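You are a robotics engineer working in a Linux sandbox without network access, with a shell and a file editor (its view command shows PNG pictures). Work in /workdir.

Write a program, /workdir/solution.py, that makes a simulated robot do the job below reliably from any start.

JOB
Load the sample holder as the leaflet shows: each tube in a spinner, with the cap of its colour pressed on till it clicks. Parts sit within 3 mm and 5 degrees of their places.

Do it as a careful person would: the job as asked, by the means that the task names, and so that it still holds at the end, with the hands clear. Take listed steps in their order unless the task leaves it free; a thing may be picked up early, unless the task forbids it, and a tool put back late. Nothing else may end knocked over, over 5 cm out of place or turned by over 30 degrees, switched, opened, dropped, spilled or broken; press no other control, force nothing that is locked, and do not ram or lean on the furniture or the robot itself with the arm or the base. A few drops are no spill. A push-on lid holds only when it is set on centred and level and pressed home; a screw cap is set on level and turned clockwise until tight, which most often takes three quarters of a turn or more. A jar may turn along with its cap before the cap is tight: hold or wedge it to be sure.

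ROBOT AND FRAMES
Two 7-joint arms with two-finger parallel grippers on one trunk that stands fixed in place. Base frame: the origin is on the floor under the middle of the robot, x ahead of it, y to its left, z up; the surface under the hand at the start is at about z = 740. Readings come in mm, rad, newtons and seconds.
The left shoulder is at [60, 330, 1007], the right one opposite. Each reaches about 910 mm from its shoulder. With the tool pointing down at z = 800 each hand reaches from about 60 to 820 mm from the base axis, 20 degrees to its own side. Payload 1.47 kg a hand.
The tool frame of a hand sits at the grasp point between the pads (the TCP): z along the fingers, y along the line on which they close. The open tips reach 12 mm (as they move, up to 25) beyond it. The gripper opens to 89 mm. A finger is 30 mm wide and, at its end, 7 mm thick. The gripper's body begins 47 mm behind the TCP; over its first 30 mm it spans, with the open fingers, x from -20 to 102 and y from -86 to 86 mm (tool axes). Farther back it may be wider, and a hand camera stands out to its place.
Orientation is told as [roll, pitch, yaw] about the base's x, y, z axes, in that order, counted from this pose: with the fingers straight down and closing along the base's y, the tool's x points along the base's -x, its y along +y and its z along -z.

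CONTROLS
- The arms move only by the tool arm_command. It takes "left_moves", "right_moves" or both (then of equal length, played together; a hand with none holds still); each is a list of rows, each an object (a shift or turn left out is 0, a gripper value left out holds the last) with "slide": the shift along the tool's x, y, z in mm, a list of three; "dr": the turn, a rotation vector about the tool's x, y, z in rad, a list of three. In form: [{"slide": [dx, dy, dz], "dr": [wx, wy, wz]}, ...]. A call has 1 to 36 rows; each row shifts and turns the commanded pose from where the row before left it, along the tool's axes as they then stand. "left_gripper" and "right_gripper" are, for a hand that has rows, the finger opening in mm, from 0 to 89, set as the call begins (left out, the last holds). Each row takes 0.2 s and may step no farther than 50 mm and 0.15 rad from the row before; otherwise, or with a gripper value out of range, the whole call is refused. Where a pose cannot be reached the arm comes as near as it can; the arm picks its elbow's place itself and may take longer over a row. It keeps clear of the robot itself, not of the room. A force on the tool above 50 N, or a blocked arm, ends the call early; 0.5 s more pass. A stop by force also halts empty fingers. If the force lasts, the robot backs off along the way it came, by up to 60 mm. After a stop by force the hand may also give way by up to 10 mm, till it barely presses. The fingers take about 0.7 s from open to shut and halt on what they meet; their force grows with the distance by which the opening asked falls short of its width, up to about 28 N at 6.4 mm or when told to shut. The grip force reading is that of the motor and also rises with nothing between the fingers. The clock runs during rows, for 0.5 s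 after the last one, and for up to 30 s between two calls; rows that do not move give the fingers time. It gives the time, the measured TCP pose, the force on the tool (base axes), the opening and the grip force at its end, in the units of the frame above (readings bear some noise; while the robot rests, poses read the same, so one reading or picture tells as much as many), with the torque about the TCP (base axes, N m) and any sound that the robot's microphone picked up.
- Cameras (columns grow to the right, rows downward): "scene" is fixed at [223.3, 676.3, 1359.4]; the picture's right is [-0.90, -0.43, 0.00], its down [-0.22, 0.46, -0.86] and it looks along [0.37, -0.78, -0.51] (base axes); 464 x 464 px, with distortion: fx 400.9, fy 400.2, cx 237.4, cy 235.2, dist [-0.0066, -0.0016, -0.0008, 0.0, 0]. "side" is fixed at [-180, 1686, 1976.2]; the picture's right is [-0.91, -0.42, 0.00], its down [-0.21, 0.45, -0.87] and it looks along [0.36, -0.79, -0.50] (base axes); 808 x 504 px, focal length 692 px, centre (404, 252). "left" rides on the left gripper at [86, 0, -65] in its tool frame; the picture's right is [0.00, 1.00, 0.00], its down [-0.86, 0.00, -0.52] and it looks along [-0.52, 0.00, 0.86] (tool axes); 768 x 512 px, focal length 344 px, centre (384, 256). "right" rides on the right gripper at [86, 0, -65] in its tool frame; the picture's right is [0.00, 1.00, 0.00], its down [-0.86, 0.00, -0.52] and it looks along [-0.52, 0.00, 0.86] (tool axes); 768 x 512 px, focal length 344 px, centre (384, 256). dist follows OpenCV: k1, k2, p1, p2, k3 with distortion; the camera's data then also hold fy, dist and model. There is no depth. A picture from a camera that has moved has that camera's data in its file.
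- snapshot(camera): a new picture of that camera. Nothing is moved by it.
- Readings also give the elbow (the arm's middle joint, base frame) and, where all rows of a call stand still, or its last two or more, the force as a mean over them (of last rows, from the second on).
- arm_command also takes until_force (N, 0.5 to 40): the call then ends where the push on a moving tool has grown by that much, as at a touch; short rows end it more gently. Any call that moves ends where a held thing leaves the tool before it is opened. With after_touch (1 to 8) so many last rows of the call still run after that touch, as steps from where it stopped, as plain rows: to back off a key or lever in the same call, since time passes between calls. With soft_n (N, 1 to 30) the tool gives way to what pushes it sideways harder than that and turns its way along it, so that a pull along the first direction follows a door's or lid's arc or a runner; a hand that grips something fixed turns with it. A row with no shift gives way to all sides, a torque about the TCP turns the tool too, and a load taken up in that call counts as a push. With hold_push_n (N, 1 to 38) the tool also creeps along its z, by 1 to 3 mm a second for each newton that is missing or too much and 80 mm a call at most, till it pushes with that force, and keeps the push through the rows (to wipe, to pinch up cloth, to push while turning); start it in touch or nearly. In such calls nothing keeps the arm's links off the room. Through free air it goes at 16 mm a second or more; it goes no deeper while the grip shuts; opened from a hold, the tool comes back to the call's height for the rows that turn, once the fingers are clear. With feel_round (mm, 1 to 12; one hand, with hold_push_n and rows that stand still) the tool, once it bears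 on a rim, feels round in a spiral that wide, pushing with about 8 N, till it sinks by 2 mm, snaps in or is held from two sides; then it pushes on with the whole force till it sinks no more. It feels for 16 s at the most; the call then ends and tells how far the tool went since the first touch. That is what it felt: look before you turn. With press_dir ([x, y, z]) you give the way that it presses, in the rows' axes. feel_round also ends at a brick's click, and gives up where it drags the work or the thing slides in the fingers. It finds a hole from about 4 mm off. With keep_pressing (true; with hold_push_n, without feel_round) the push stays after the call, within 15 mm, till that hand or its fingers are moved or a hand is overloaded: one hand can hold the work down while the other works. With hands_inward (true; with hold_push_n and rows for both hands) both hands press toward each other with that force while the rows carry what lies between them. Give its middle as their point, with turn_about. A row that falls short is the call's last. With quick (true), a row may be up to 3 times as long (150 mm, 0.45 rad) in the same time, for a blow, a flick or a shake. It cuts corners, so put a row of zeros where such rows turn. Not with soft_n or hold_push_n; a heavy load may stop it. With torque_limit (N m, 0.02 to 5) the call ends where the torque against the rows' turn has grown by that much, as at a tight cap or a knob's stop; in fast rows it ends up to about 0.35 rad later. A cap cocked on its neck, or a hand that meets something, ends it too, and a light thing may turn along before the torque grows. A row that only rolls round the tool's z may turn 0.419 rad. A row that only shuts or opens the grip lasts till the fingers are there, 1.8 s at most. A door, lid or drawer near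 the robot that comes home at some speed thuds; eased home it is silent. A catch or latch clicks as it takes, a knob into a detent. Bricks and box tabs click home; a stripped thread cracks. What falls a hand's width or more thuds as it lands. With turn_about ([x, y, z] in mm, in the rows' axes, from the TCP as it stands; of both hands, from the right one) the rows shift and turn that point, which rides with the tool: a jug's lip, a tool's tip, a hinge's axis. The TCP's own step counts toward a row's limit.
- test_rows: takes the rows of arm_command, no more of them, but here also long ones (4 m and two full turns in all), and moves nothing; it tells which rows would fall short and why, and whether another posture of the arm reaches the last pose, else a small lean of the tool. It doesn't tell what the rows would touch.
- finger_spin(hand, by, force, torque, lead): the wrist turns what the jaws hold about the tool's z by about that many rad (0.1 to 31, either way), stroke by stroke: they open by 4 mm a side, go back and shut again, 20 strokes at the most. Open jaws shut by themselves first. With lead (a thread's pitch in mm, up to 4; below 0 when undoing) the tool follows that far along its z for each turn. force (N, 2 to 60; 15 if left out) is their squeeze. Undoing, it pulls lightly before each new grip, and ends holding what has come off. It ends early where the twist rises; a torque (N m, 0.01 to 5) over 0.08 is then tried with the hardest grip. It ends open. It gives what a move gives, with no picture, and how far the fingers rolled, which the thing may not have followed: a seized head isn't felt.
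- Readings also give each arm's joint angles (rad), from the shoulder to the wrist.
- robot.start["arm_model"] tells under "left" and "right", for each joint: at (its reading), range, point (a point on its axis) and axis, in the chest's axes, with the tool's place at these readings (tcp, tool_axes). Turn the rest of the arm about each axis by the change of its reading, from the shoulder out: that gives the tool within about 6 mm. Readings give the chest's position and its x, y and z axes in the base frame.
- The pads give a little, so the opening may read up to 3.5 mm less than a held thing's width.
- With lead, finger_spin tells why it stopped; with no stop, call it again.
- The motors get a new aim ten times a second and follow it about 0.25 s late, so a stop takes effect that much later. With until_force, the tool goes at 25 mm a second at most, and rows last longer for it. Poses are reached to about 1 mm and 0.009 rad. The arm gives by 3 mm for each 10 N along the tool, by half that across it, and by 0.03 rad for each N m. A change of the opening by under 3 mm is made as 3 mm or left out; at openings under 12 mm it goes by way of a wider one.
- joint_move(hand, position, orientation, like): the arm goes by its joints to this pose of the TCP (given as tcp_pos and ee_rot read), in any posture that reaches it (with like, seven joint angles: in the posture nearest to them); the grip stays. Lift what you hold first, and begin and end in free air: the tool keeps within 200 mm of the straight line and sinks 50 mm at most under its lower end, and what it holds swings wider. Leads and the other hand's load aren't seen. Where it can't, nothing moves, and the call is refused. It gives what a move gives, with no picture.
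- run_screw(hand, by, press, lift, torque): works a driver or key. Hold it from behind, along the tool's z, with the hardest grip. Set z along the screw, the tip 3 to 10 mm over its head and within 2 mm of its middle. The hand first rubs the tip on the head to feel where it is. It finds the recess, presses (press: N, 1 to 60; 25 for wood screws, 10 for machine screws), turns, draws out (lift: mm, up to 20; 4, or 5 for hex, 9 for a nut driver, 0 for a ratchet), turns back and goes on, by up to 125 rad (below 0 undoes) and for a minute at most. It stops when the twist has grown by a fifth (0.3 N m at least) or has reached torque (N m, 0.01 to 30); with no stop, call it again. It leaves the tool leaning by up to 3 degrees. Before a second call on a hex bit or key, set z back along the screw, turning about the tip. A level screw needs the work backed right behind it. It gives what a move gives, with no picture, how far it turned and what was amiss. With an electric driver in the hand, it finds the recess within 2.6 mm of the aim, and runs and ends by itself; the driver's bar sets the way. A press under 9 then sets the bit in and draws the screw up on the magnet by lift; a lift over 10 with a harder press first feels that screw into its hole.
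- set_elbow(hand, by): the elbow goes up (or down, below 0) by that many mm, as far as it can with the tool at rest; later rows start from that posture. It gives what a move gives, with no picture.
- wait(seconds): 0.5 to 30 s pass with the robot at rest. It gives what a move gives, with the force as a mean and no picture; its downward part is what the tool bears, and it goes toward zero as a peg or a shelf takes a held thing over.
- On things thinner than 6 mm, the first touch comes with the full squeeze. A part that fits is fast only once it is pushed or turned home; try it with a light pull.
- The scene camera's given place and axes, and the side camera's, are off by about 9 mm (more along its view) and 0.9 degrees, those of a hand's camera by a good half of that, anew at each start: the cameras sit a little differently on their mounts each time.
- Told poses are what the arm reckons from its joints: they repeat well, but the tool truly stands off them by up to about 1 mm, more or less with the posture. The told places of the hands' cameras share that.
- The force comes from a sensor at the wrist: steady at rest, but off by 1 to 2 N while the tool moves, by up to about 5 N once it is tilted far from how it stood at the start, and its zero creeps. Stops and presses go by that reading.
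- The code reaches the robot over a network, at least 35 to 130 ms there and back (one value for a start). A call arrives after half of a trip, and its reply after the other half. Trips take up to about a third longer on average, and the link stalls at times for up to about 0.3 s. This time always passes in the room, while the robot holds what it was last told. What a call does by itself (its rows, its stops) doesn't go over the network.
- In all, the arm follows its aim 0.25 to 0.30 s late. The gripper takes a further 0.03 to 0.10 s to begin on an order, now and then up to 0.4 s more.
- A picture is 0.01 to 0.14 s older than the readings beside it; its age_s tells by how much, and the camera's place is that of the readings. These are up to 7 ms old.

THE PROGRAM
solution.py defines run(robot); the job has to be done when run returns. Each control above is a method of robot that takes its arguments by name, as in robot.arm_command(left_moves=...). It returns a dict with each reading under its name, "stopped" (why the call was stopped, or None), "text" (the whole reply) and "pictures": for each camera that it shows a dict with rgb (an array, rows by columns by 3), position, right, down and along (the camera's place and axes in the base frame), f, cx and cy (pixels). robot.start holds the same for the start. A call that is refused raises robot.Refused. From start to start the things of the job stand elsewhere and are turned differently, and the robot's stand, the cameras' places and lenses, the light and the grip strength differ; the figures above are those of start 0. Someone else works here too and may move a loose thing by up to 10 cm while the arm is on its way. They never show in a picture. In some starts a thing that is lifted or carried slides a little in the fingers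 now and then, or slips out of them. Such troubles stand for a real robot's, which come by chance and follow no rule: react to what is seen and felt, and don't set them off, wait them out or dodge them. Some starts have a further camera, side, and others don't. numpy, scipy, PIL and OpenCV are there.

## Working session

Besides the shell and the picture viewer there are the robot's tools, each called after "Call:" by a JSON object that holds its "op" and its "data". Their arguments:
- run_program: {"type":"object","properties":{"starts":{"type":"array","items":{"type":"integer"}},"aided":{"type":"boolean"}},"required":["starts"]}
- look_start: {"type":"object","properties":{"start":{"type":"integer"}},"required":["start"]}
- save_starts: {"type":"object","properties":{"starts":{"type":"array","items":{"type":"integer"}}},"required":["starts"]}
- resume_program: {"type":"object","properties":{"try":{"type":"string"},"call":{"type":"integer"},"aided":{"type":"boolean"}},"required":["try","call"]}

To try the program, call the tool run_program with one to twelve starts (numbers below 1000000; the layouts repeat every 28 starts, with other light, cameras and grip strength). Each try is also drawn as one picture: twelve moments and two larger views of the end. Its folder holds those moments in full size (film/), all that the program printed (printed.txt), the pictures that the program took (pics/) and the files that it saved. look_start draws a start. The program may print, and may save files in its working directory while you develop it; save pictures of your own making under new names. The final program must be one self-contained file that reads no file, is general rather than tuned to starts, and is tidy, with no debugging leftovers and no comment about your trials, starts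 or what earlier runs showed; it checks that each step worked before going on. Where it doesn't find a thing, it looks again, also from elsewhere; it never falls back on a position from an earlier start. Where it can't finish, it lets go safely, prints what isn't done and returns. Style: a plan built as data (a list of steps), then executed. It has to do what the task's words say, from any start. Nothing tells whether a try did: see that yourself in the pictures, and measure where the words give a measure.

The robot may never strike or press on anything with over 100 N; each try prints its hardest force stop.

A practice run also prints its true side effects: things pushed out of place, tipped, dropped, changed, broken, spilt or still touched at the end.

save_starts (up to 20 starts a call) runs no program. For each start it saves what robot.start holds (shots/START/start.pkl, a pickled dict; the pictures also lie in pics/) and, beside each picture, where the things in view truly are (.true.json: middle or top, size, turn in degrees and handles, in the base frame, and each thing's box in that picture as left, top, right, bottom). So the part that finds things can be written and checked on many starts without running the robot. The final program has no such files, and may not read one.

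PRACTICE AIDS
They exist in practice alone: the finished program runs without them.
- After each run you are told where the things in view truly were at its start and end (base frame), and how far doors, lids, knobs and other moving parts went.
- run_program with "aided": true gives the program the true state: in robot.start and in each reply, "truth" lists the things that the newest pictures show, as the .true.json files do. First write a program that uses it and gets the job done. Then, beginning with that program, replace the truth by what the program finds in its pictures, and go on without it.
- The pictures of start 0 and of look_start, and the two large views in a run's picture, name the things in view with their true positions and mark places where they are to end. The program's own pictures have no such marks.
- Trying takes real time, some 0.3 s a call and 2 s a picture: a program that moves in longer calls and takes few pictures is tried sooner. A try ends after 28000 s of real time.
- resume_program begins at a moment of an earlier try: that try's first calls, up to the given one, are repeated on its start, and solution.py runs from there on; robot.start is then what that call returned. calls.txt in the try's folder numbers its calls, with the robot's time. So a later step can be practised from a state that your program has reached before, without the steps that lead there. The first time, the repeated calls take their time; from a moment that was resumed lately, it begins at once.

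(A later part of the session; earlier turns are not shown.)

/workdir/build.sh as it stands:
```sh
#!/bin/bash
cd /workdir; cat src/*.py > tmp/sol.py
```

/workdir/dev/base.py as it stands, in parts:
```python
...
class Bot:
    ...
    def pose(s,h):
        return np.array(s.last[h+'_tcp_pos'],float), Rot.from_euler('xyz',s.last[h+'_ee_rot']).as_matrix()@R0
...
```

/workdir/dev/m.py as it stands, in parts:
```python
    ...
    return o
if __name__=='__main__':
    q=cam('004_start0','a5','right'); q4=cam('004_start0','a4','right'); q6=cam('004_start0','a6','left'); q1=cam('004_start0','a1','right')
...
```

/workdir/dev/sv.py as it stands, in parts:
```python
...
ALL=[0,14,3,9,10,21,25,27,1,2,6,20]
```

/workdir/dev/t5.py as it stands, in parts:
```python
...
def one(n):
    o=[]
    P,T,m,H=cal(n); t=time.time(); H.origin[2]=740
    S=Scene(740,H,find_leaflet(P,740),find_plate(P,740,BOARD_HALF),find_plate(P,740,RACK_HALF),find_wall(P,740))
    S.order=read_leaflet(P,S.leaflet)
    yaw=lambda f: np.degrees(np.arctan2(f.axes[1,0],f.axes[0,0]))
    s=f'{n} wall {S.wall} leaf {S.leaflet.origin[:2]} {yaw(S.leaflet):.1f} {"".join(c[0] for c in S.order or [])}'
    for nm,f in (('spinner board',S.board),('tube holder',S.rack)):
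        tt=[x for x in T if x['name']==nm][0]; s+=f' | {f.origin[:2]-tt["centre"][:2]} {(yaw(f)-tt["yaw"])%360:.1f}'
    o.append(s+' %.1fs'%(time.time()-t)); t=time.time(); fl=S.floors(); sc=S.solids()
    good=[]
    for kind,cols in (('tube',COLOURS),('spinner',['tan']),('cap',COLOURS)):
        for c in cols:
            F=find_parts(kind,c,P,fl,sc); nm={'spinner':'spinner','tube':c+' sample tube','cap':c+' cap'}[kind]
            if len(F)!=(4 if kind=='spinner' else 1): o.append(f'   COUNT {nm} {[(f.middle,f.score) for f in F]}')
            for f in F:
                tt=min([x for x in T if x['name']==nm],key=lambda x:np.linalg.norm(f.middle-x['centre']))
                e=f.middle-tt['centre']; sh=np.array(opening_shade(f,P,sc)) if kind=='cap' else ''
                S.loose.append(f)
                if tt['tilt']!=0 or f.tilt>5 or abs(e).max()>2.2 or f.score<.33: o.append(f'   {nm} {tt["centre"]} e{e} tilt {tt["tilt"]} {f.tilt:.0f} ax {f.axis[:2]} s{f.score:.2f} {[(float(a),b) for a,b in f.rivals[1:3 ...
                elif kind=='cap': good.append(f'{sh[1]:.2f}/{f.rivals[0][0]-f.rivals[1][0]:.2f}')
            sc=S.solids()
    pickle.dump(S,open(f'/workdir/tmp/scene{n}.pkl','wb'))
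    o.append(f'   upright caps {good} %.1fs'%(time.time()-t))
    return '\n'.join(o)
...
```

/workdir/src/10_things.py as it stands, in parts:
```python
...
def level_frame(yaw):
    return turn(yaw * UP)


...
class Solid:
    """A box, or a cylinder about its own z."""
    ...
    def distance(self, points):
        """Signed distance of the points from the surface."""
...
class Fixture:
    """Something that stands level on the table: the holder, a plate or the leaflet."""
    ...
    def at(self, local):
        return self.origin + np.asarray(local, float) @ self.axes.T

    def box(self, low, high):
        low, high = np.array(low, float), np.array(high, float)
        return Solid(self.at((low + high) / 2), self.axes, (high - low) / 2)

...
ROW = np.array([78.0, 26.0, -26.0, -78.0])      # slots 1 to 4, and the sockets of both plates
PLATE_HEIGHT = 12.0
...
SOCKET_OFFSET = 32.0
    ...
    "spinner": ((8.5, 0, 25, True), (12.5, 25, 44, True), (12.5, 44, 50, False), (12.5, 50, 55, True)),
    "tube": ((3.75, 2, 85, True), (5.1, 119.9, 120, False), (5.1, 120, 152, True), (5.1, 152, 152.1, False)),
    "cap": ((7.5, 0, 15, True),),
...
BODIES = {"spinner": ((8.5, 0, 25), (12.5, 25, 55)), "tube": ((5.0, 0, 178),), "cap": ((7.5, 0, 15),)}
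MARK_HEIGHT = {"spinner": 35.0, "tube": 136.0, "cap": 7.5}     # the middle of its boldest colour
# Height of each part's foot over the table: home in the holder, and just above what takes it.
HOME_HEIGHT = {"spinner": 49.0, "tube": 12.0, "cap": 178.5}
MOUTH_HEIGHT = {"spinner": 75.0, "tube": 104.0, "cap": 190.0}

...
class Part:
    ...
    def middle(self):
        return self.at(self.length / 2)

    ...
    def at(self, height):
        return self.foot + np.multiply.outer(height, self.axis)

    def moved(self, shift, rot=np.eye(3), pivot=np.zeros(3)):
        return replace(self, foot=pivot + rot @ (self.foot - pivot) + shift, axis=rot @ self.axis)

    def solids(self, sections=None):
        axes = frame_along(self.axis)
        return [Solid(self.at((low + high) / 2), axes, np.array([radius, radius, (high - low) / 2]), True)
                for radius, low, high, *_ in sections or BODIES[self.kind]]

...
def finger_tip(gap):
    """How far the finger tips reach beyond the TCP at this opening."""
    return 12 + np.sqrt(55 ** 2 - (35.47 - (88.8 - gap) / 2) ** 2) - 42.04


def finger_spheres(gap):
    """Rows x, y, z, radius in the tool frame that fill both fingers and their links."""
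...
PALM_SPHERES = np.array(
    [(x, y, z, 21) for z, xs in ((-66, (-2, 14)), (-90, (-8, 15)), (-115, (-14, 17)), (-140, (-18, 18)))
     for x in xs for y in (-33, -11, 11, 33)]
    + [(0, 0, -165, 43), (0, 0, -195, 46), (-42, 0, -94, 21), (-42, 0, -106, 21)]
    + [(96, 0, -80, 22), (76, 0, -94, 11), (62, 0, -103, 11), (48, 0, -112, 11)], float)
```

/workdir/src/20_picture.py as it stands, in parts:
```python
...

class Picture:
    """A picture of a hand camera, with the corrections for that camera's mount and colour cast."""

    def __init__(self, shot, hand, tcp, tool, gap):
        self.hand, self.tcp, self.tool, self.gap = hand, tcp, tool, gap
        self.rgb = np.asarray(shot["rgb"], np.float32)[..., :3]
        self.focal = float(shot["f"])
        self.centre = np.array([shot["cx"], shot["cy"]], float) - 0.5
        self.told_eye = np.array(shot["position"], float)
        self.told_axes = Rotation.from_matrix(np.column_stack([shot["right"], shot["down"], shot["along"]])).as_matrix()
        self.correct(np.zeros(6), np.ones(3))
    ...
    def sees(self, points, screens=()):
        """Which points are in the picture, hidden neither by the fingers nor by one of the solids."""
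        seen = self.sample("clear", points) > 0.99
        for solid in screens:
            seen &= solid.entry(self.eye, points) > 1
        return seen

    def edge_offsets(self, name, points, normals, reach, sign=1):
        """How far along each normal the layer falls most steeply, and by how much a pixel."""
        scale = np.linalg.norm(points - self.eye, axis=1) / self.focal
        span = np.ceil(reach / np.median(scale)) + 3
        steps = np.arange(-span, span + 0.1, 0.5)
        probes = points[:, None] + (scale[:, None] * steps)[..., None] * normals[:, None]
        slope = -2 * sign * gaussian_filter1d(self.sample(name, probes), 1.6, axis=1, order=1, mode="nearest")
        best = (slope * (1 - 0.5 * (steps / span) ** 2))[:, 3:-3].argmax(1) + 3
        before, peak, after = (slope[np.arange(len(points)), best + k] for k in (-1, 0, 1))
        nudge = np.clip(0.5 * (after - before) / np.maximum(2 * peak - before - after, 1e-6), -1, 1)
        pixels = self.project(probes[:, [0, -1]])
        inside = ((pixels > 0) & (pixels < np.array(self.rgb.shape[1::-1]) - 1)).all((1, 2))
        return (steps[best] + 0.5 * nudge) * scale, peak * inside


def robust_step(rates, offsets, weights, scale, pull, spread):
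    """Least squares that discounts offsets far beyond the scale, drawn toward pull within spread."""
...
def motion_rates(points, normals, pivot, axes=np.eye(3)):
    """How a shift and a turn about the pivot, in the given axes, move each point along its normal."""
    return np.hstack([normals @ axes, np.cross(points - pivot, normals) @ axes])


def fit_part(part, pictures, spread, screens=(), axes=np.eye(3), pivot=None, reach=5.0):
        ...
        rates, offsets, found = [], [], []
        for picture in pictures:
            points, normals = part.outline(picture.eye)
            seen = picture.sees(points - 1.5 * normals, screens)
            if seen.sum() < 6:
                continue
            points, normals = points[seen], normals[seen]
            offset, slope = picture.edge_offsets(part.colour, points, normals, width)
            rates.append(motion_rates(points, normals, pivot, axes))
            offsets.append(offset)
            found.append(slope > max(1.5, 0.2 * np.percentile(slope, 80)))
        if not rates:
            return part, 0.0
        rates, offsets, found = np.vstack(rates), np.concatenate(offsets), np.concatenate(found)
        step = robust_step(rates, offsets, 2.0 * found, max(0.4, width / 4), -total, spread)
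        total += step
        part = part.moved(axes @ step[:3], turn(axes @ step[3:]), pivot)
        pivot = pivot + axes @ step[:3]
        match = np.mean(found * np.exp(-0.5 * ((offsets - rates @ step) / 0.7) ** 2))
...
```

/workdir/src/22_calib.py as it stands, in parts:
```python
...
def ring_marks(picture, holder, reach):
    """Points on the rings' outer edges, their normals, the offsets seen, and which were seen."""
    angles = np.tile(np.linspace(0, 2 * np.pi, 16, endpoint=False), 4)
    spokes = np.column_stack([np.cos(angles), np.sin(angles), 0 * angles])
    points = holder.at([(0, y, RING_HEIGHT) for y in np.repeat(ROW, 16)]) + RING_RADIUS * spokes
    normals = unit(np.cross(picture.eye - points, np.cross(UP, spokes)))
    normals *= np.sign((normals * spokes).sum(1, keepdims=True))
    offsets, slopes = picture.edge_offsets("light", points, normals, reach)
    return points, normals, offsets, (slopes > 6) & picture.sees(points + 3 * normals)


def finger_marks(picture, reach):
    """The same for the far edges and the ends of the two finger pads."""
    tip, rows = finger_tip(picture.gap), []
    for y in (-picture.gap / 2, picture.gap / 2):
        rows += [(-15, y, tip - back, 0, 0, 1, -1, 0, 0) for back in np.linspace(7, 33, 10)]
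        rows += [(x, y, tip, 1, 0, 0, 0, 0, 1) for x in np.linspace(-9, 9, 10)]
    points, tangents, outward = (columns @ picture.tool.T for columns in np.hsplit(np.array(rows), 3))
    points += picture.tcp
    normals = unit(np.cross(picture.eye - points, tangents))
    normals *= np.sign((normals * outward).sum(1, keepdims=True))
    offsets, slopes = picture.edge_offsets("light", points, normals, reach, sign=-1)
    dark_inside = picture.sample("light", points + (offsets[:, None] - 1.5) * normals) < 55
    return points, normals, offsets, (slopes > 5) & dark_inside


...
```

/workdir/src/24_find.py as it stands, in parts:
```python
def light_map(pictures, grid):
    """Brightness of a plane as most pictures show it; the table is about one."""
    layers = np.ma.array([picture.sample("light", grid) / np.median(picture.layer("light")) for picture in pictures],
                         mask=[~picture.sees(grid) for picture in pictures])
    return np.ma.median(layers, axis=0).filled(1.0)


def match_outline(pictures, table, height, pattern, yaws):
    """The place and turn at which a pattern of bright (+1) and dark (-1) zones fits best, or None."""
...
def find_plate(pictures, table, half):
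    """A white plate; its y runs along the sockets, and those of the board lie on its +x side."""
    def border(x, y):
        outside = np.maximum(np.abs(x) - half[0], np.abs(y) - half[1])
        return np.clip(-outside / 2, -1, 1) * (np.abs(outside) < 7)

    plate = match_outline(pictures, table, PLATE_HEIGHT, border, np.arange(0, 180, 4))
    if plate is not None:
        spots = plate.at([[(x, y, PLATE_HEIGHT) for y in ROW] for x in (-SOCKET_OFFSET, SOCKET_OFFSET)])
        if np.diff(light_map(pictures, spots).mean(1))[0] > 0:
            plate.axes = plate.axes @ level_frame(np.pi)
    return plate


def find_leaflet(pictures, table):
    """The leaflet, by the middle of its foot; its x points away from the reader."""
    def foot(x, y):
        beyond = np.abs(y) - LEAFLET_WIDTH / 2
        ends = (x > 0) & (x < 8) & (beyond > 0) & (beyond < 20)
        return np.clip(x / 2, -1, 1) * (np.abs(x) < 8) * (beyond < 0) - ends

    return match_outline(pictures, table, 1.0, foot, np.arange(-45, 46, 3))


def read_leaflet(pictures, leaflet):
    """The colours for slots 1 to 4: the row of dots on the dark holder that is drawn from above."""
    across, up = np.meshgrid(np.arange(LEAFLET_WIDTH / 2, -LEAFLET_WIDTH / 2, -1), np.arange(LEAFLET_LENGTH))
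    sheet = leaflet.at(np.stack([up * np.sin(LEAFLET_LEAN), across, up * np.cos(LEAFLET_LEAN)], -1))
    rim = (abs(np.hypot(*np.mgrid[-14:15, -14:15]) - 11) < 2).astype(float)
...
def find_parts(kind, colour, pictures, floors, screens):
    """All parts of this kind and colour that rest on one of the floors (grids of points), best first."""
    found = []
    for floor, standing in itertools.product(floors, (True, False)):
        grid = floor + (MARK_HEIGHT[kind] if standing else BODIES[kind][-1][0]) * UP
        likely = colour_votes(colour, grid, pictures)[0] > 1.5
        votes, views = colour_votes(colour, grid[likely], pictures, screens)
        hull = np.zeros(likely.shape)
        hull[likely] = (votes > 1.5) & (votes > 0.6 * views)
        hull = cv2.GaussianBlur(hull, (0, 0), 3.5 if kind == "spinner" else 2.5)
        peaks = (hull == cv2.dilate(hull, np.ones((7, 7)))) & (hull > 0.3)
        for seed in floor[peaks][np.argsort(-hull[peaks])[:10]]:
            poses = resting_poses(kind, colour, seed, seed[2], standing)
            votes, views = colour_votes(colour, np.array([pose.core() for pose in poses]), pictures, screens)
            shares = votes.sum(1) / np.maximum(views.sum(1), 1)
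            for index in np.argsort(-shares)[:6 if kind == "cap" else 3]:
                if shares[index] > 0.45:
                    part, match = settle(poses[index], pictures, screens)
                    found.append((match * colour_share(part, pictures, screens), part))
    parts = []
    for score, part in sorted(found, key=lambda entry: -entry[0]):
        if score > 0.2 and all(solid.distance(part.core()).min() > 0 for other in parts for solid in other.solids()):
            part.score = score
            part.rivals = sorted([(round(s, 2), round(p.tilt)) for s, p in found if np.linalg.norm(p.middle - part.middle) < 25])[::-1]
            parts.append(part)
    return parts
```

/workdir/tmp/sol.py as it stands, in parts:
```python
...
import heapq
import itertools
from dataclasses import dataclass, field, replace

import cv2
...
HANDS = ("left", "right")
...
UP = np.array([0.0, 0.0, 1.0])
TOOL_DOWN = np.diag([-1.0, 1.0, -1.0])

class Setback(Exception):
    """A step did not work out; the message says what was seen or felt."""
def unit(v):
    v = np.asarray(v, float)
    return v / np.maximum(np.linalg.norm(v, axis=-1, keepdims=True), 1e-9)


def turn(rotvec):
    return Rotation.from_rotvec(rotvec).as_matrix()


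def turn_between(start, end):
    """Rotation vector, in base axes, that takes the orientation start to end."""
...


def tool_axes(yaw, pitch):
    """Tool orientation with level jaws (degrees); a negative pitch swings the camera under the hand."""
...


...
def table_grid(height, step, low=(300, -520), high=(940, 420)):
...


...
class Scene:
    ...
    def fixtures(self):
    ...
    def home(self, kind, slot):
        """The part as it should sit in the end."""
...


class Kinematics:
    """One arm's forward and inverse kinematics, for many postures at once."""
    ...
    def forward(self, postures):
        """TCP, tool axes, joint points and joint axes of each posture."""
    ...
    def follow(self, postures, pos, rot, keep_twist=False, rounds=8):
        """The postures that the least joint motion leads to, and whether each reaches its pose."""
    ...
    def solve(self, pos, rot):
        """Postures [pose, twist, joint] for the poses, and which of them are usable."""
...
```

```bash
cd /workdir; python3 - <<'E'
s=open('/workdir/src/10_things.py').read()
s=s.replace('''((3.75, 2, 85, True), (5.1, 119.9, 120, False), (5.1, 120, 152, True), (5.1, 152, 152.1, False))''','''((3.5, 2, 85, True), (5.1, 117.9, 118, False), (5.1, 118, 152, True), (5.1, 152, 152.1, False))''').replace('"tube": 136.0','"tube": 135.0')
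open('/workdir/src/10_things.py','w').write(s)
s=open('/workdir/src/20_picture.py').read()
s=s.replace('''            rates.append(motion_rates(points, normals, pivot, axes))
            offsets.append(offset)
''','''            rates.append(motion_rates(points, normals, pivot, axes))
            offsets.append(offset + SHADED_RIM * np.linalg.norm(points - picture.eye, axis=1) / picture.focal)
''')
s=s.replace('''

class Picture:''','''SHADED_RIM = 0.3        # pixels by which shading draws the border of a colour inward


class Picture:''')
s=s.replace('''    def edge_offsets(''','''    def across(self, points, tangents, outward):
        """The normals of an edge as this camera sees it."""
        normals = unit(np.cross(self.eye - points, tangents))
        return normals * np.sign((normals * outward).sum(1, keepdims=True))

    def edge_offsets(''')
open('/workdir/src/20_picture.py','w').write(s)
s=open('/workdir/src/22_calib.py').read()
s=s.replace('''    normals = unit(np.cross(picture.eye - points, np.cross(UP, spokes)))
    normals *= np.sign((normals * spokes).sum(1, keepdims=True))
''','''    normals = picture.across(points, np.cross(UP, spokes), spokes)
''').replace('''    normals = unit(np.cross(picture.eye - points, tangents))
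    normals *= np.sign((normals * outward).sum(1, keepdims=True))
''','''    normals = picture.across(points, tangents, outward)
''')
open('/workdir/src/22_calib.py','w').write(s)
s=open('/workdir/src/24_find.py').read()
a=s.index("    plate = match_outline(pictures, table, PLATE_HEIGHT"); b=s.index("def find_leaflet")
s=s[:a]+'''    plate = match_outline(pictures, table, PLATE_HEIGHT, border, np.arange(0, 180, 4))
    if plate is None:
        return None
    sides = np.repeat([(1, 0, 0), (0, 1, 0), (-1, 0, 0), (0, -1, 0)], 12, 0)
    rim = (sides + np.cross(UP, sides) * np.tile(np.linspace(-0.9, 0.9, 12), 4)[:, None]) * (*half, 0)
    for reach in (5.0, 2.5):
        points, outward = plate.at(rim + PLATE_HEIGHT * UP), sides @ plate.axes.T
        marks = []
        for picture in pictures:
            normals = picture.across(points, np.cross(UP, outward), outward)
            offsets, slopes = picture.edge_offsets("light", points, normals, reach)
            sharp = picture.sees(points) & (slopes > 5) & ((unit(picture.eye - points) * outward).sum(1) < 0.05)
            marks.append((motion_rates(points, normals, plate.origin)[:, [0, 1, 5]], offsets, 1.0 * sharp))
        x, y, yaw = robust_step(*map(np.concatenate, zip(*marks)), 1.0, np.zeros(3), np.array([3, 3, 0.03]))
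        plate = Fixture(plate.origin + [x, y, 0], level_frame(yaw) @ plate.axes)
    bores = plate.at([[(x, y, 34) for y in ROW] for x in (-SOCKET_OFFSET, SOCKET_OFFSET)])
    if np.diff(light_map(pictures, bores).mean(1))[0] > 0:
        plate.axes = plate.axes @ level_frame(np.pi)
    return plate


'''+s[b:]
s=s.replace('''            shares = votes.sum(1) / np.maximum(views.sum(1), 1)
''','''            shares = (votes / np.maximum(views, 1)).mean(1) if not standing else votes.sum(1) / (views.sum(1) + 1)
''').replace("score > 0.2 and","score > 0.17 and")
open('/workdir/src/24_find.py','w').write(s)
E
./build.sh; cd dev; sed -i 's/f.score<.33/f.score<.36/; s/ {\[(float(a),b) for a,b in f.rivals\[1:3\]\]}//' t5.py; OMP_NUM_THREADS=1 python3 t5.py | grep -v "upright caps"
```

```text
0 wall -488.0 leaf [790. -42.] 0.0 rybg | [ 1.45 -0.42] 179.8 | [0.84 0.21] 180.2 3.3s
   green cap [740.0, -175.0, 747.0] e[ 1.22 -0.16  0.79] tilt 180 0 ax [-0.  0.] s0.76 [ nan 0.58]
14 wall -582.0 leaf [ 776. -168.] -0.5 rybg | [-0.02  1.05] 180.1 | [ 0.14 -0.61] 180.1 3.5s
   spinner [549.0, -50.0, 752.0] e[ 0.31 -0.05 -0.45] tilt 90 90 ax [-1.    0.03] s0.68 
   spinner [558.0, -152.0, 752.0] e[-0.42 -0.56 -0.58] tilt 90 90 ax [-0.99 -0.14] s0.68 
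   spinner [454.0, -173.0, 753.0] e[-0.57 -0.43 -1.33] tilt 90 90 ax [-0.98 -0.22] s0.66 
3 wall -484.0 leaf [788. -48.] 0.0 rybg | [-0.5   1.28] 180.3 | [-0.65  0.28] 179.7 3.8s
   green cap [764.0, -232.0, 747.0] e[-0.64  0.85 -0.08] tilt 90 91 ax [0.93 0.38] s0.70 [nan nan]
9 wall -584.0 leaf [ 770. -134.] 0.0 rybg | [0.53 1.61] 179.9 | [-0.36  0.14] 179.6 3.7s
   yellow cap [592.0, -145.0, 747.0] e[1.21 0.87 0.6 ] tilt 89 90 ax [-0.42  0.91] s0.76 [ nan 0.52]
10 wall -486.0 leaf [790. -48.] 0.0 rybg | [ 0.48 -0.25] 180.0 | [-0.13 -1.35] 180.2 3.5s
   spinner [725.0, 63.0, 753.0] e[ 0.59 -0.6  -0.3 ] tilt 90 90 ax [ 1.   -0.09] s0.70 
21 wall -584.0 leaf [ 786. -154.] 1.5 rybg | [0.82 1.45] 180.0 | [-0.66  0.32] 180.0 3.7s
   red cap [622.0, -216.0, 747.0] e[1.2  0.63 0.6 ] tilt 180 1 ax [-0.   -0.01] s0.71 [ nan 0.55]
25 wall -486.0 leaf [790. -48.] 0.0 rybg | [0.04 0.39] 180.1 | [-1.52 -0.49] 179.7 3.3s
   red cap [662.0, -240.0, 747.0] e[0.39 0.71 0.3 ] tilt 88 89 ax [ 1.   -0.06] s0.62 [nan nan]
27 wall -486.0 leaf [776. -72.] -0.5 rybg | [ 0.29 -0.81] 179.4 | [ 1.26 -0.33] 180.3 3.6s
   spinner [746.0, -94.0, 753.0] e[ 0.84 -0.46 -1.89] tilt 90 90 ax [0.46 0.89] s0.60 
   blue cap [557.0, -270.0, 747.0] e[-0.28 -0.93 -0.49] tilt 89 90 ax [0.24 0.97] s0.65 [ nan 0.58]
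1 wall -532.0 leaf [826. -78.] -1.5 rybg | [-1.82  1.43] 180.3 | [-0.91  0.24] 180.0 3.6s
2 wall -486.0 leaf [770. -32.] 0.5 rybg | [-1.76  0.49] 180.2 | [-1.38 -0.73] 180.0 3.6s
6 wall -484.0 leaf [788. -48.] 0.0 rybg | [-0.86 -0.19] 179.9 | [-0.75 -0.23] 179.9 3.8s
20 wall -586.0 leaf [ 834. -154.] 0.0 rybg | [-2.39  1.36] 179.4 | [-0.76 -1.25] 179.7 3.5s
```

```bash
cd /workdir
cat > src/40_plan.py <<'E'
def side_of(hand):
    return 1 if hand == "left" else -1


def carried_spheres(held):
    """Spheres that fill a part."""
    return np.array([(*held.at(height), radius) for radius, low, high in BODIES[held.kind]
                     for height in np.linspace(low + 0.8 * radius, high - 0.8 * radius, int((high - low) / radius) + 1)])


def hand_spheres(gap, held=None):
    """Fingers, palm with some room to spare, and the held part, in the tool frame."""
    return np.vstack([finger_spheres(gap), PALM_SPHERES + [0, 0, 0, 5]] + ([carried_spheres(held)] if held else []))


def placed(spheres, pos, rot):
    """Centres [pose, sphere] and radii of tool-frame spheres at the poses."""
    return pos[:, None] + spheres[:, :3] @ np.swapaxes(rot, 1, 2), spheres[:, 3]


def arm_spheres(kinematics, postures):
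    """Centres [posture, sphere] and radii that fill the arm from the shoulder to the wrist."""
    _, tool, points, axes = kinematics.forward(postures)
    outward = np.sign(kinematics.shoulder[1])
    elbow, wrist = points[:, 3], points[:, 5]
    bulge = elbow + 85 * outward * axes[:, 3]
    centres = [(points[:, 1] + elbow) / 2, elbow, bulge, 0.7 * bulge + 0.3 * wrist, 0.35 * bulge + 0.65 * wrist,
               wrist + 35 * axes[:, 5], wrist - 35 * axes[:, 5], points[:, 6] - 5 * tool[:, :, 2] - 55 * tool[:, :, 2],
               points[:, 6] - 110 * tool[:, :, 2]]
    return np.stack(centres, 1), np.array([65, 62, 58, 60, 60, 62, 62, 58, 58.0])


def clearances(centres, radii, solids, far=25.0):
    """Room [pose, solid] between the spheres and each solid, counted up to far."""
    room = np.full((len(centres), len(solids)), far)
    low, high = ((centres + sign * (radii[:, None] + far)) for sign in (-1, 1))
    lows, highs = low.min(1), high.max(1)
    for column, solid in enumerate(solids):
        size = np.abs(solid.axes) @ solid.half
        near = ((lows < solid.centre + size) & (highs > solid.centre - size)).all(1)
        if near.any():
            close = ((low[near].min(0) < solid.centre + size) & (high[near].max(0) > solid.centre - size)).all(1)
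            distances = solid.distance(centres[near][:, close]) - radii[close]
            room[near, column] = distances.min(1, initial=far)
    return room


def crowding(room):
    """The cost of coming that close to things; infinite for a collision."""
    cost = (np.maximum(0, 9 - room) / 6) ** 2 + 3 * np.maximum(0, 1.5 - room)
    return np.where(room.min(-1) > -1, cost.sum(-1), np.inf)


def aligned(part, pos, rot):
    """The part as seen from the tool frame."""
    return replace(part, foot=(part.foot - pos) @ rot, axis=part.axis @ rot)


@dataclass
class Stop:
    """A tool pose at which the fingers shut or open, and the hovering pose from which it is reached."""

    pos: np.ndarray
    rot: np.ndarray
    lift: np.ndarray
    posture: np.ndarray


@dataclass
class Carry:
    """One hand's way of taking a part and leaving it as result."""

    cost: float
    hand: str
    width: float
    pick: Stop
    place: Stop
    result: Part


class Planner:
    """Chooses grips and paths that keep hand, arm and held part clear of what the scene holds."""

    PLAY = 8.0                  # by which the fingers open wider than the part
    YAWS = np.arange(-180, 180, 15)
    PITCHES = (-45, -35, -25, -15, 0, 15, 25, 35, 45, 55)
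    LOADING_PITCHES = (-46, 1)  # at which the hand's camera sees past the held part
    CAP_TURN = 70               # a cap that is turned this far tips over by itself
    PAD_HEIGHT = {"spinner": 31.0, "tube": 155.0, "cap": 2.0}
    GRIP_POINT = {"spinner": 41.0, "tube": 164.0, "cap": 7.5}
    HOVER = 60.0

    def __init__(self, start):
        self.kinematics = {hand: Kinematics(start, hand) for hand in HANDS}
        self.parked = {}
        for hand, kinematics in self.kinematics.items():
            pos, rot = np.array([300, 330 * side_of(hand), TABLE_HEIGHT + 320]), tool_axes(30 * side_of(hand), 0)
            self.parked[hand] = Stop(pos, rot, np.zeros(3), kinematics.solve(pos, rot)[0][0, 0])

    def surroundings(self, scene, hand):
        """Table, right wall, trunk, the neighbouring station and the other arm where it waits."""
        room = Fixture(scene.table * UP, np.eye(3))
        other = HANDS[1 - HANDS.index(hand)]
        waiting = self.parked[other]
        centres, radii = arm_spheres(self.kinematics[other], waiting.posture)
        return [room.box([150, -2000, -500], [2000, 2000, 0]), room.box([-900, scene.wall - 500, -900], [2000, scene.wall, 2000]),
                room.box([-300, -170, -900], [130, 170, 2000]), room.box([450, 400, 0], [2000, 2000, 130]),
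                room.box([800, 400, 0], [2000, 2000, 300]), Solid(waiting.pos + 100 * UP, np.eye(3), np.full(3, 130.0), True),
                *(Solid(centre, np.eye(3), np.full(3, radius + 20), True) for centre, radius in zip(centres[0], radii))]

    def grips(self, part):
        """Tool poses around the part with their cost, for each width at which it can be gripped."""
        if abs(part.axis[2]) > 0.9:
            low = part.foot[2] + self.PAD_HEIGHT[part.kind] if part.axis[2] > 0 else part.at(part.length)[2] + 2
            ways = [(2 * part.radius, self.YAWS, part.at(self.GRIP_POINT[part.kind]), low, 0.0)]
        else:
            heading = np.degrees(np.arctan2(part.axis[1], part.axis[0]))
            point = part.at(self.GRIP_POINT[part.kind])
            low = point[2] - min(part.radius - 1.5, 8)
            ways = [(2 * part.radius, heading + np.array([0, 180]), point, low, 0.0)]
            if part.kind != "tube":
                ways.append((part.length, heading + np.array([90, 270]), part.middle, low, 2.0))
        for width, yaws, point, low, cost in ways:
            yaw, pitch, offset = np.array(list(itertools.product(yaws, self.PITCHES, (0, -5, 5, -9, 9)))).T
            rot, tip = tool_axes(yaw, pitch), finger_tip(width)
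            pos = point - (rot @ np.stack([offset, 0 * offset, 0 * offset + tip - 15], -1)[..., None])[..., 0]
            pos[:, 2] = low - tip * rot[:, 2, 2] + 15 * np.abs(rot[:, 2, 0])
            bite = self.bite(part, pos, rot, tip)
            keep = bite >= 5
            cost = cost + np.abs(offset) / 9 + np.abs(pitch + 12) / 50 + np.maximum(0, min(18, 0.7 * part.length) - bite) / 4
            yield width, pos[keep], rot[keep], cost[keep]

    @staticmethod
    def bite(part, pos, rot, tip):
        """Over what length the pads bear on the part's thickest section."""
        line = (part.at(np.arange(BODIES[part.kind][-1][1] + 0.5, part.length)) - pos[:, None]) @ rot
        return ((np.abs(line[..., 0]) < 15) & (line[..., 2] < tip) & (line[..., 2] > tip - 40)).sum(1)

    def hand_cost(self, pos, rot, lift, gap, solids):
        """The cost of moving the open hand in a straight line between each pose and its hovering pose."""
        spheres = hand_spheres(gap)
        room = clearances(*placed(spheres, pos, rot), solids)
        for share in (1, 0.2, 0.45, 0.7):
            free = room.min(1) > -1
            room[free] = np.minimum(room[free], clearances(*placed(spheres, (pos + share * lift)[free], rot[free]), solids))
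        return crowding(room)

    def arm_cost(self, hand, pos, rot, lift, solids):
        """The cost of the best posture for each hovering pose from which the arm gets down to the pose."""
        kinematics = self.kinematics[hand]
        upper, usable = kinematics.solve(pos + lift, rot)
        poses = np.nonzero(usable)[0]
        lower, reached = kinematics.follow(upper[usable], pos[poses], rot[poses])
        room = np.minimum(*(clearances(*arm_spheres(kinematics, postures), solids) for postures in (upper[usable], lower)))
        cost = np.full(usable.shape, np.inf)
        cost[usable] = np.where(reached & kinematics.usable(lower) & (room.min(1) > 0),
                                np.maximum(kinematics.strain(upper[usable]), kinematics.strain(lower)) + 0.3 * crowding(room), np.inf)
        return cost.min(1), upper[np.arange(len(pos)), cost.argmin(1)]

    def stops(self, hand, pos, rot, lift, cost, solids):
        """The reachable ones of these poses with their whole cost, the cheapest first."""
        keep = np.isfinite(cost)
        if not keep.any():
            return []
        pos, rot, lift = pos[keep], rot[keep], np.broadcast_to(lift, pos.shape)[keep]
        strain, postures = self.arm_cost(hand, pos, rot, lift, solids)
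        cost = cost[keep] + strain
        return [(cost[i], Stop(pos[i], rot[i], lift[i], postures[i])) for i in np.argsort(cost) if np.isfinite(cost[i])]

    def picks(self, part, scene, solids):
        """For each hand and width, the ways to take the part and lift it out from between its neighbours."""
        spheres = carried_spheres(part)
        resting = clearances(spheres[None, :, :3], spheres[:, 3], solids)
        for width, pos, rot, cost in self.grips(part):
            lift = np.tile(self.HOVER * UP, (len(pos), 1))
            if resting.min() > -4 and part.kind != "tube":
                lift = np.vstack([lift, self.HOVER * unit(0.3 * UP - rot[:, :, 2])])
                pos, rot, cost = np.vstack([pos, pos]), np.vstack([rot, rot]), np.concatenate([cost, cost + 0.2])
            for share in (0.1, 0.3, 0.6, 1):
                room = clearances(spheres[:, :3] + share * lift[:, None], spheres[:, 3], solids)
                cost = cost + np.maximum(0, np.minimum(resting, 3) - room).sum(1) / 2
            cost = cost + self.hand_cost(pos, rot, lift, width + self.PLAY, solids)
            pitch = np.round(pitch_of(rot))
            rank = np.zeros(len(cost))
            for value in np.unique(pitch):
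                rank[pitch == value] = cost[pitch == value].argsort().argsort()
            cost[rank > 70] = np.inf
            for hand in HANDS:
                around = self.surroundings(scene, hand)
                total = cost + np.where(np.isfinite(self.hand_cost(pos, rot, lift, width + self.PLAY, around)), 0, np.inf)
                yield hand, width, self.stops(hand, pos, rot, lift, total, solids + around)

    def places(self, hand, width, part, pick, result, lift, scene, solids):
        """The ways to leave the part, gripped as in pick, as result turned to any heading, the cheapest first."""
        spins = level_frame(np.radians(self.YAWS)[:, None])
        tipping = turn(np.arctan2(np.cross(part.axis, result.axis) @ pick.rot[:, 1], part.axis @ result.axis) * pick.rot[:, 1])
        rot = spins @ tipping @ pick.rot
        pos = result.middle + spins @ tipping @ (pick.pos - part.middle)
        lift = np.tile(lift * UP, (len(pos), 1))
        cost = self.hand_cost(pos, rot, lift, width + self.PLAY, solids) + 0.1 * np.linalg.norm(turn_between(pick.rot, rot), axis=1)
        if abs(result.axis[2]) < 0.7:
            cost += 1 + (spins @ result.axis)[:, 0]
        return self.stops(hand, pos, rot, lift, cost, solids + self.surroundings(scene, hand))

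    def best_carry(self, part, scene, solids, outcomes):
        """The cheapest carry; outcomes(hand, pick) lists what a pick can lead to, as (cost, result, lift)."""
        options = [(cost + extra, hand, width, pick, result, lift)
                   for hand, width, picks in self.picks(part, scene, solids)
                   for cost, pick in picks for extra, result, lift in outcomes(hand, pick)]
        best, tried = None, Counter()
        for cost, hand, width, pick, result, lift in sorted(options, key=lambda option: option[0]):
            if best and cost >= best.cost:
                break
            sort = (hand, width, round(pitch_of(pick.rot)), round(result.tilt / 10), *np.round(result.middle[:2]))
            tried[sort] += 1
            if tried[sort] > 1:
                continue
            for more, place in self.places(hand, width, part, pick, result, lift, scene, solids)[:1]:
                if not best or cost + more < best.cost:
                    left = aligned(part, pick.pos, pick.rot).moved(place.pos, place.rot)
                    best = Carry(cost + more, hand, width, pick, place, left)
        return best

    def loading(self, part, home, scene, solids):
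        """How to bring the part straight to its home, or None."""
        def outcomes(hand, pick):
            across = abs(part.axis @ pick.rot[:, 1]) < 0.3
            pitch = np.degrees(np.arctan2(part.axis @ pick.rot[:, 0], -part.axis @ pick.rot[:, 2]))
            lift = max(MOUTH_HEIGHT[part.kind] - HOME_HEIGHT[part.kind] + LOOK_HEIGHT, 45)
            return [(0.0, home, lift)] if across and self.LOADING_PITCHES[0] < pitch < self.LOADING_PITCHES[1] else []

        return self.best_carry(part, scene, solids, outcomes) if part.tilt < 20 or part.kind == "tube" else None

    def free_spot(self, hand, part, scene):
        """Where there is most room on the table in front of this hand."""
        grid = table_grid(scene.table, 15, (400, -300), (560, 300)).reshape(-1, 3)
        room = clearances(grid[:, None] + 10 * UP, np.zeros(1), scene.solids(without=[part]), far=110).min(1)
        return grid[np.argmax(room - 0.15 * np.linalg.norm(grid[:, :2] - [470, 130 * side_of(hand)], axis=1))]

    def staging(self, part, scene):
        """How to set the part down on the free table, nearer to upright if that can be done, or None."""
        spots = {hand: self.free_spot(hand, part, scene) for hand in HANDS}

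        def outcomes(hand, pick):
            across = pick.rot[:, 1]
            swing = np.radians(self.CAP_TURN if part.kind == "cap" else 90)
            options = []
            for angle in (0, -swing, swing):
                tipping = turn(angle * across)
                axis, rot = tipping @ part.axis, tipping @ pick.rot
                if angle and (axis[2] < part.axis[2] + 0.4 or abs(pitch_of(rot)) > 62):
                    continue
                result = replace(part, foot=spots[hand] - part.length / 2 * axis, axis=axis)
                foot = min(solid.centre[2] - solid.half[2] * abs(axis[2]) - solid.half[0] * np.hypot(*axis[:2])
                           for solid in result.solids())
                pad = (result.middle + tipping @ (pick.pos - part.middle) + 25 * rot[:, 2])[2] - 15 * abs(rot[2, 0])
                fall = max(0, foot - pad + 1.5)
                if fall < 9:
                    idle = 6 * (part.tilt > 20 and not angle)
                    options.append((idle + fall / 3, result.moved((scene.table - foot + fall) * UP), self.HOVER))
            return options

        return self.best_carry(part, scene, scene.solids(without=[part]), outcomes)

    def route(self, hand, start, goal, spheres, solids):
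        """Postures from start to goal between which the joints can move evenly without touching anything."""
        kinematics = self.kinematics[hand]
        ends = np.array([start, goal])
        tcp, tool, _, _ = kinematics.forward(ends)
        nodes = [start, goal]
        for posture, pos, rot in zip(ends, tcp, tool):
            back = unit(np.append(np.array([330, 200 * side_of(hand)]) - pos[:2], 0))
            spots = np.array([pos + up * UP + pull * back for up in (0, 50, 110, 190) for pull in (0, 70, 170)][1:])
            postures, reached = kinematics.follow(np.tile(posture, (len(spots), 1)), spots, rot, keep_twist=True, rounds=14)
            nodes += list(postures[reached & kinematics.usable(postures, spare=0.03)])

        def room_at(postures):
            pos, rot, _, _ = kinematics.forward(postures)
            return pos, np.minimum(clearances(*placed(spheres, pos, rot), solids).min(1),
                                   clearances(*arm_spheres(kinematics, postures), solids).min(1) + 25)

        def is_free(a, b):
            count = int(np.abs((b - a) * [1, 1, 1, 1, 0.5, 0.5, 0.25]).max() / 0.02) + 3
            pos, room = room_at(np.linspace(a, b, count))
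            needed = (end_room - 3 + 0.15 * np.linalg.norm(pos[:, None] - tcp, axis=2)).min(1)
            return (room > np.minimum(needed, 22)).all()

        end_room = room_at(ends)[1]
        queue, done = [(0.0, [0])], set()
        while queue:
            cost, path = heapq.heappop(queue)
            if path[-1] in done or (len(path) > 1 and not is_free(nodes[path[-2]], nodes[path[-1]])):
                continue
            if path[-1] == 1:
                return [nodes[index] for index in path]
            done.add(path[-1])
            for index in set(range(len(nodes))) - done:
                step = np.linalg.norm(nodes[index] - nodes[path[-1]]) + 0.3
                heapq.heappush(queue, (cost + step, path + [index]))
        raise Setback(f"no clear path for the {hand} arm")


E
python3 - <<'E'
s=open('/workdir/src/00_head.py').read()
s=s.replace("import itertools\n","import itertools\nfrom collections import Counter\n")
s=s.replace('''TOOL_DOWN = np.diag''','''TABLE_HEIGHT = 740.0        # as told; the holder's rings give the measured height
TOOL_DOWN = np.diag''')
s=s.rstrip('\n')+'''


def pitch_of(rot):
    return np.degrees(np.arctan2(rot[..., 2, 0], -rot[..., 2, 2]))


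'''
open('/workdir/src/00_head.py','w').write(s)
s=open('/workdir/src/10_things.py').read()
s=s.replace('''MOUTH_HEIGHT = {"spinner": 75.0, "tube": 104.0, "cap": 190.0}''','''MOUTH_HEIGHT = {"spinner": 74.0, "tube": 104.0, "cap": 190.0}
LOOK_HEIGHT = 25.0          # over the mouth, where the held part waits while the camera looks''')
open('/workdir/src/10_things.py','w').write(s)
E
sed -i 's/points\[:, 6\] - 5 \* tool\[:, :, 2\] - 55 \* tool\[:, :, 2\]/points[:, 6] - 60 * tool[:, :, 2]/' src/40_plan.py
./build.sh; cd dev; cat > t8.py <<'E'
from lib import *
from multiprocessing import Pool
yawof=lambda R: np.degrees(np.arctan2(-R[0,1],R[1,1]))
def show(c):
    if not c: return 'NONE'
    return f'{c.hand[0]} {c.cost:.1f} w{c.width:.0f} y{yawof(c.pick.rot):.0f} p{pitch_of(c.pick.rot):.0f} -> y{yawof(c.place.rot):.0f} p{pitch_of(c.place.rot):.0f}'
def one(n):
    S=pickle.load(open(f'/workdir/tmp/scene{n}.pkl','rb')); st=pickle.load(open(f'/workdir/shots/{n}/start.pkl','rb'))
    PL=Planner(st); o=[f'== {n}']
    for p in list(S.loose):
        t=time.time()
        slot=0 if p.kind=='spinner' else S.order.index(p.colour)
        others=[S.home(k,i) for k in {'spinner':['spinner'],'tube':['spinner','tube'],'cap':['spinner','tube','cap']}[p.kind] for i in range(4) if (k,i)!=(p.kind,slot)]
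        if p.kind=='tube': others+=[q for q in S.loose if q.kind=='tube' and q.foot[0]>p.foot[0]+5]
        if p.kind=='spinner': others+=[q for q in S.loose if q.kind=='tube']
        sol=S.fixtures()+[s for q in others for s in q.solids()]
        c=PL.loading(p,S.home(p.kind,slot),S,sol); s=f' {p} {p.middle[:2].round()} t{p.tilt:.0f} {show(c)}'
        if not c or c.cost>6: c=PL.staging(p,S); s+=f' STAGE {show(c)} '+(f'{c.result.middle.round()} {c.result.tilt:.0f}' if c else '')
        o.append(s+' %.1fs'%(time.time()-t))
    return '\n'.join(o)
if __name__=='__main__':
  with Pool(2) as p:
    for r in p.imap(one,[int(a) for a in sys.argv[1:]] or ALL): print(r)
E
OMP_NUM_THREADS=1 python3 t8.py 27 3 20 10
```

```text
== 27
 red tube [696. 268.] t0 l 0.2 w10 y15 p-15 -> y15 p-15 0.8s
 yellow tube [592. 255.] t0 l 0.3 w10 y165 p-15 -> y-90 p-15 0.9s
 green tube [644. 262.] t0 l 0.6 w10 y15 p-15 -> y-15 p-15 0.8s
 blue tube [747. 275.] t0 l 0.2 w10 y-30 p-15 -> y0 p-15 0.7s
 spinner [747. -94.] t90 NONE STAGE r 7.0 w25 y63 p-25 -> y-177 p-25 [ 400. -135.  753.] 90 0.3s
 spinner [727. 101.] t0 l 0.2 w25 y-0 p-15 -> y-0 p-15 1.3s
 spinner [714. -20.] t1 r 1.9 w25 y-0 p-15 -> y15 p-15 1.3s
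 spinner [607.  70.] t0 r 1.6 w25 y-0 p-15 -> y15 p-15 0.8s
 red cap [699. -13.] t1 NONE STAGE NONE  1.6s
 yellow cap [ 641. -289.] t1 r 0.6 w15 y-180 p-15 -> y60 p-15 1.3s
 green cap [582. -91.] t1 l 0.7 w15 y45 p-15 -> y-0 p-14 1.8s
 blue cap [ 557. -271.] t90 NONE STAGE r 1.9 w15 y-104 p-15 -> y-59 p55 [ 400. -135.  750.] 20 0.4s
== 3
 red tube [672. 264.] t0 l 0.2 w10 y15 p-15 -> y15 p-15 0.8s
 yellow tube [568. 262.] t0 l 0.3 w10 y165 p-15 -> y-90 p-15 0.9s
 green tube [620. 263.] t0 l 0.7 w10 y-180 p-15 -> y-60 p-15 0.9s
 blue tube [724. 264.] t0 l 0.2 w10 y15 p-15 -> y15 p-15 0.7s
 spinner [722. -93.] t0 r 0.3 w25 y-0 p-15 -> y15 p-15 1.5s
 spinner [730.  20.] t0 l 0.8 w25 y-60 p-15 -> y-60 p-15 1.3s
 spinner [563.  41.] t0 l 0.3 w25 y60 p-15 -> y60 p-15 1.5s
 spinner [ 738. -148.] t0 r 0.3 w25 y45 p-15 -> y60 p-15 1.4s
 red cap [585. -86.] t0 l 0.4 w15 y15 p0 -> y15 p-0 1.6s
 yellow cap [ 487. -254.] t0 r 0.6 w15 y-165 p-15 -> y60 p-15 1.3s
 green cap [ 763. -231.] t91 NONE STAGE r 10.6 w15 y22 p-25 -> y-173 p-25 [ 445. -120.  748.] 91 0.2s
 blue cap [ 657. -106.] t0 r 0.5 w15 y90 p-15 -> y75 p-15 1.4s
== 20
 red tube [748. 143.] t0 l 0.4 w10 y-45 p-25 -> y-45 p-25 0.9s
 yellow tube [646. 164.] t0 l 0.7 w10 y-45 p-25 -> y-45 p-25 0.9s
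 green tube [697. 153.] t0 r 1.3 w10 y15 p-35 -> y-30 p-35 1.0s
 blue tube [798. 133.] t0 l 0.9 w10 y15 p-35 -> y-0 p-35 0.8s
 spinner [ 676. -378.] t1 r 0.4 w25 y-150 p-15 -> y-0 p-15 1.2s
 spinner [ 540. -384.] t1 r 0.4 w25 y-180 p-15 -> y60 p-15 1.1s
 spinner [609. -94.] t1 l 0.2 w25 y-60 p-15 -> y-60 p-14 1.5s
 spinner [ 718. -198.] t1 r 0.3 w25 y105 p-15 -> y60 p-16 1.2s
 red cap [ 541. -150.] t0 l 0.6 w15 y-75 p-15 -> y-0 p-15 1.3s
 yellow cap [ 760. -179.] t1 r 3.0 w15 y90 p-25 -> y45 p-26 1.4s
 green cap [ 657. -302.] t1 r 1.5 w15 y75 p-15 -> y75 p-15 1.5s
 blue cap [ 590. -288.] t0 r 1.6 w15 y-150 p-15 -> y-30 p-15 1.3s
== 10
 red tube [678. 237.] t0 l 0.2 w10 y-30 p-15 -> y-45 p-15 0.9s
 yellow tube [584. 280.] t0 l 0.3 w10 y-180 p-15 -> y-90 p-15 0.9s
 green tube [631. 258.] t0 l 0.6 w10 y-120 p-25 -> y-75 p-25 1.0s
 blue tube [725. 215.] t0 l 0.2 w10 y15 p-15 -> y15 p-15 0.8s
 spinner [726.  62.] t90 NONE STAGE r 18.3 w25 y175 p25 -> y-20 p25 [ 400. -135.  753.] 90 0.2s
 spinner [ 744. -251.] t1 r 0.4 w25 y-15 p-15 -> y15 p-14 1.3s
 spinner [518. 129.] t0 l 0.2 w25 y135 p-15 -> y105 p-15 1.3s
 spinner [ 566. -297.] t1 r 0.5 w25 y-180 p-15 -> y60 p-15 1.1s
 red cap [491.  62.] t1 l 0.4 w15 y45 p0 -> y45 p0 1.4s
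 yellow cap [521.  32.] t1 l 0.5 w15 y45 p0 -> y45 p0 1.4s
 green cap [572.  72.] t1 r 0.5 w15 y-0 p-15 -> y-0 p-15 1.4s
 blue cap [741.  31.] t1 l 2.7 w15 y-90 p-25 -> y-90 p-25 1.3s
```

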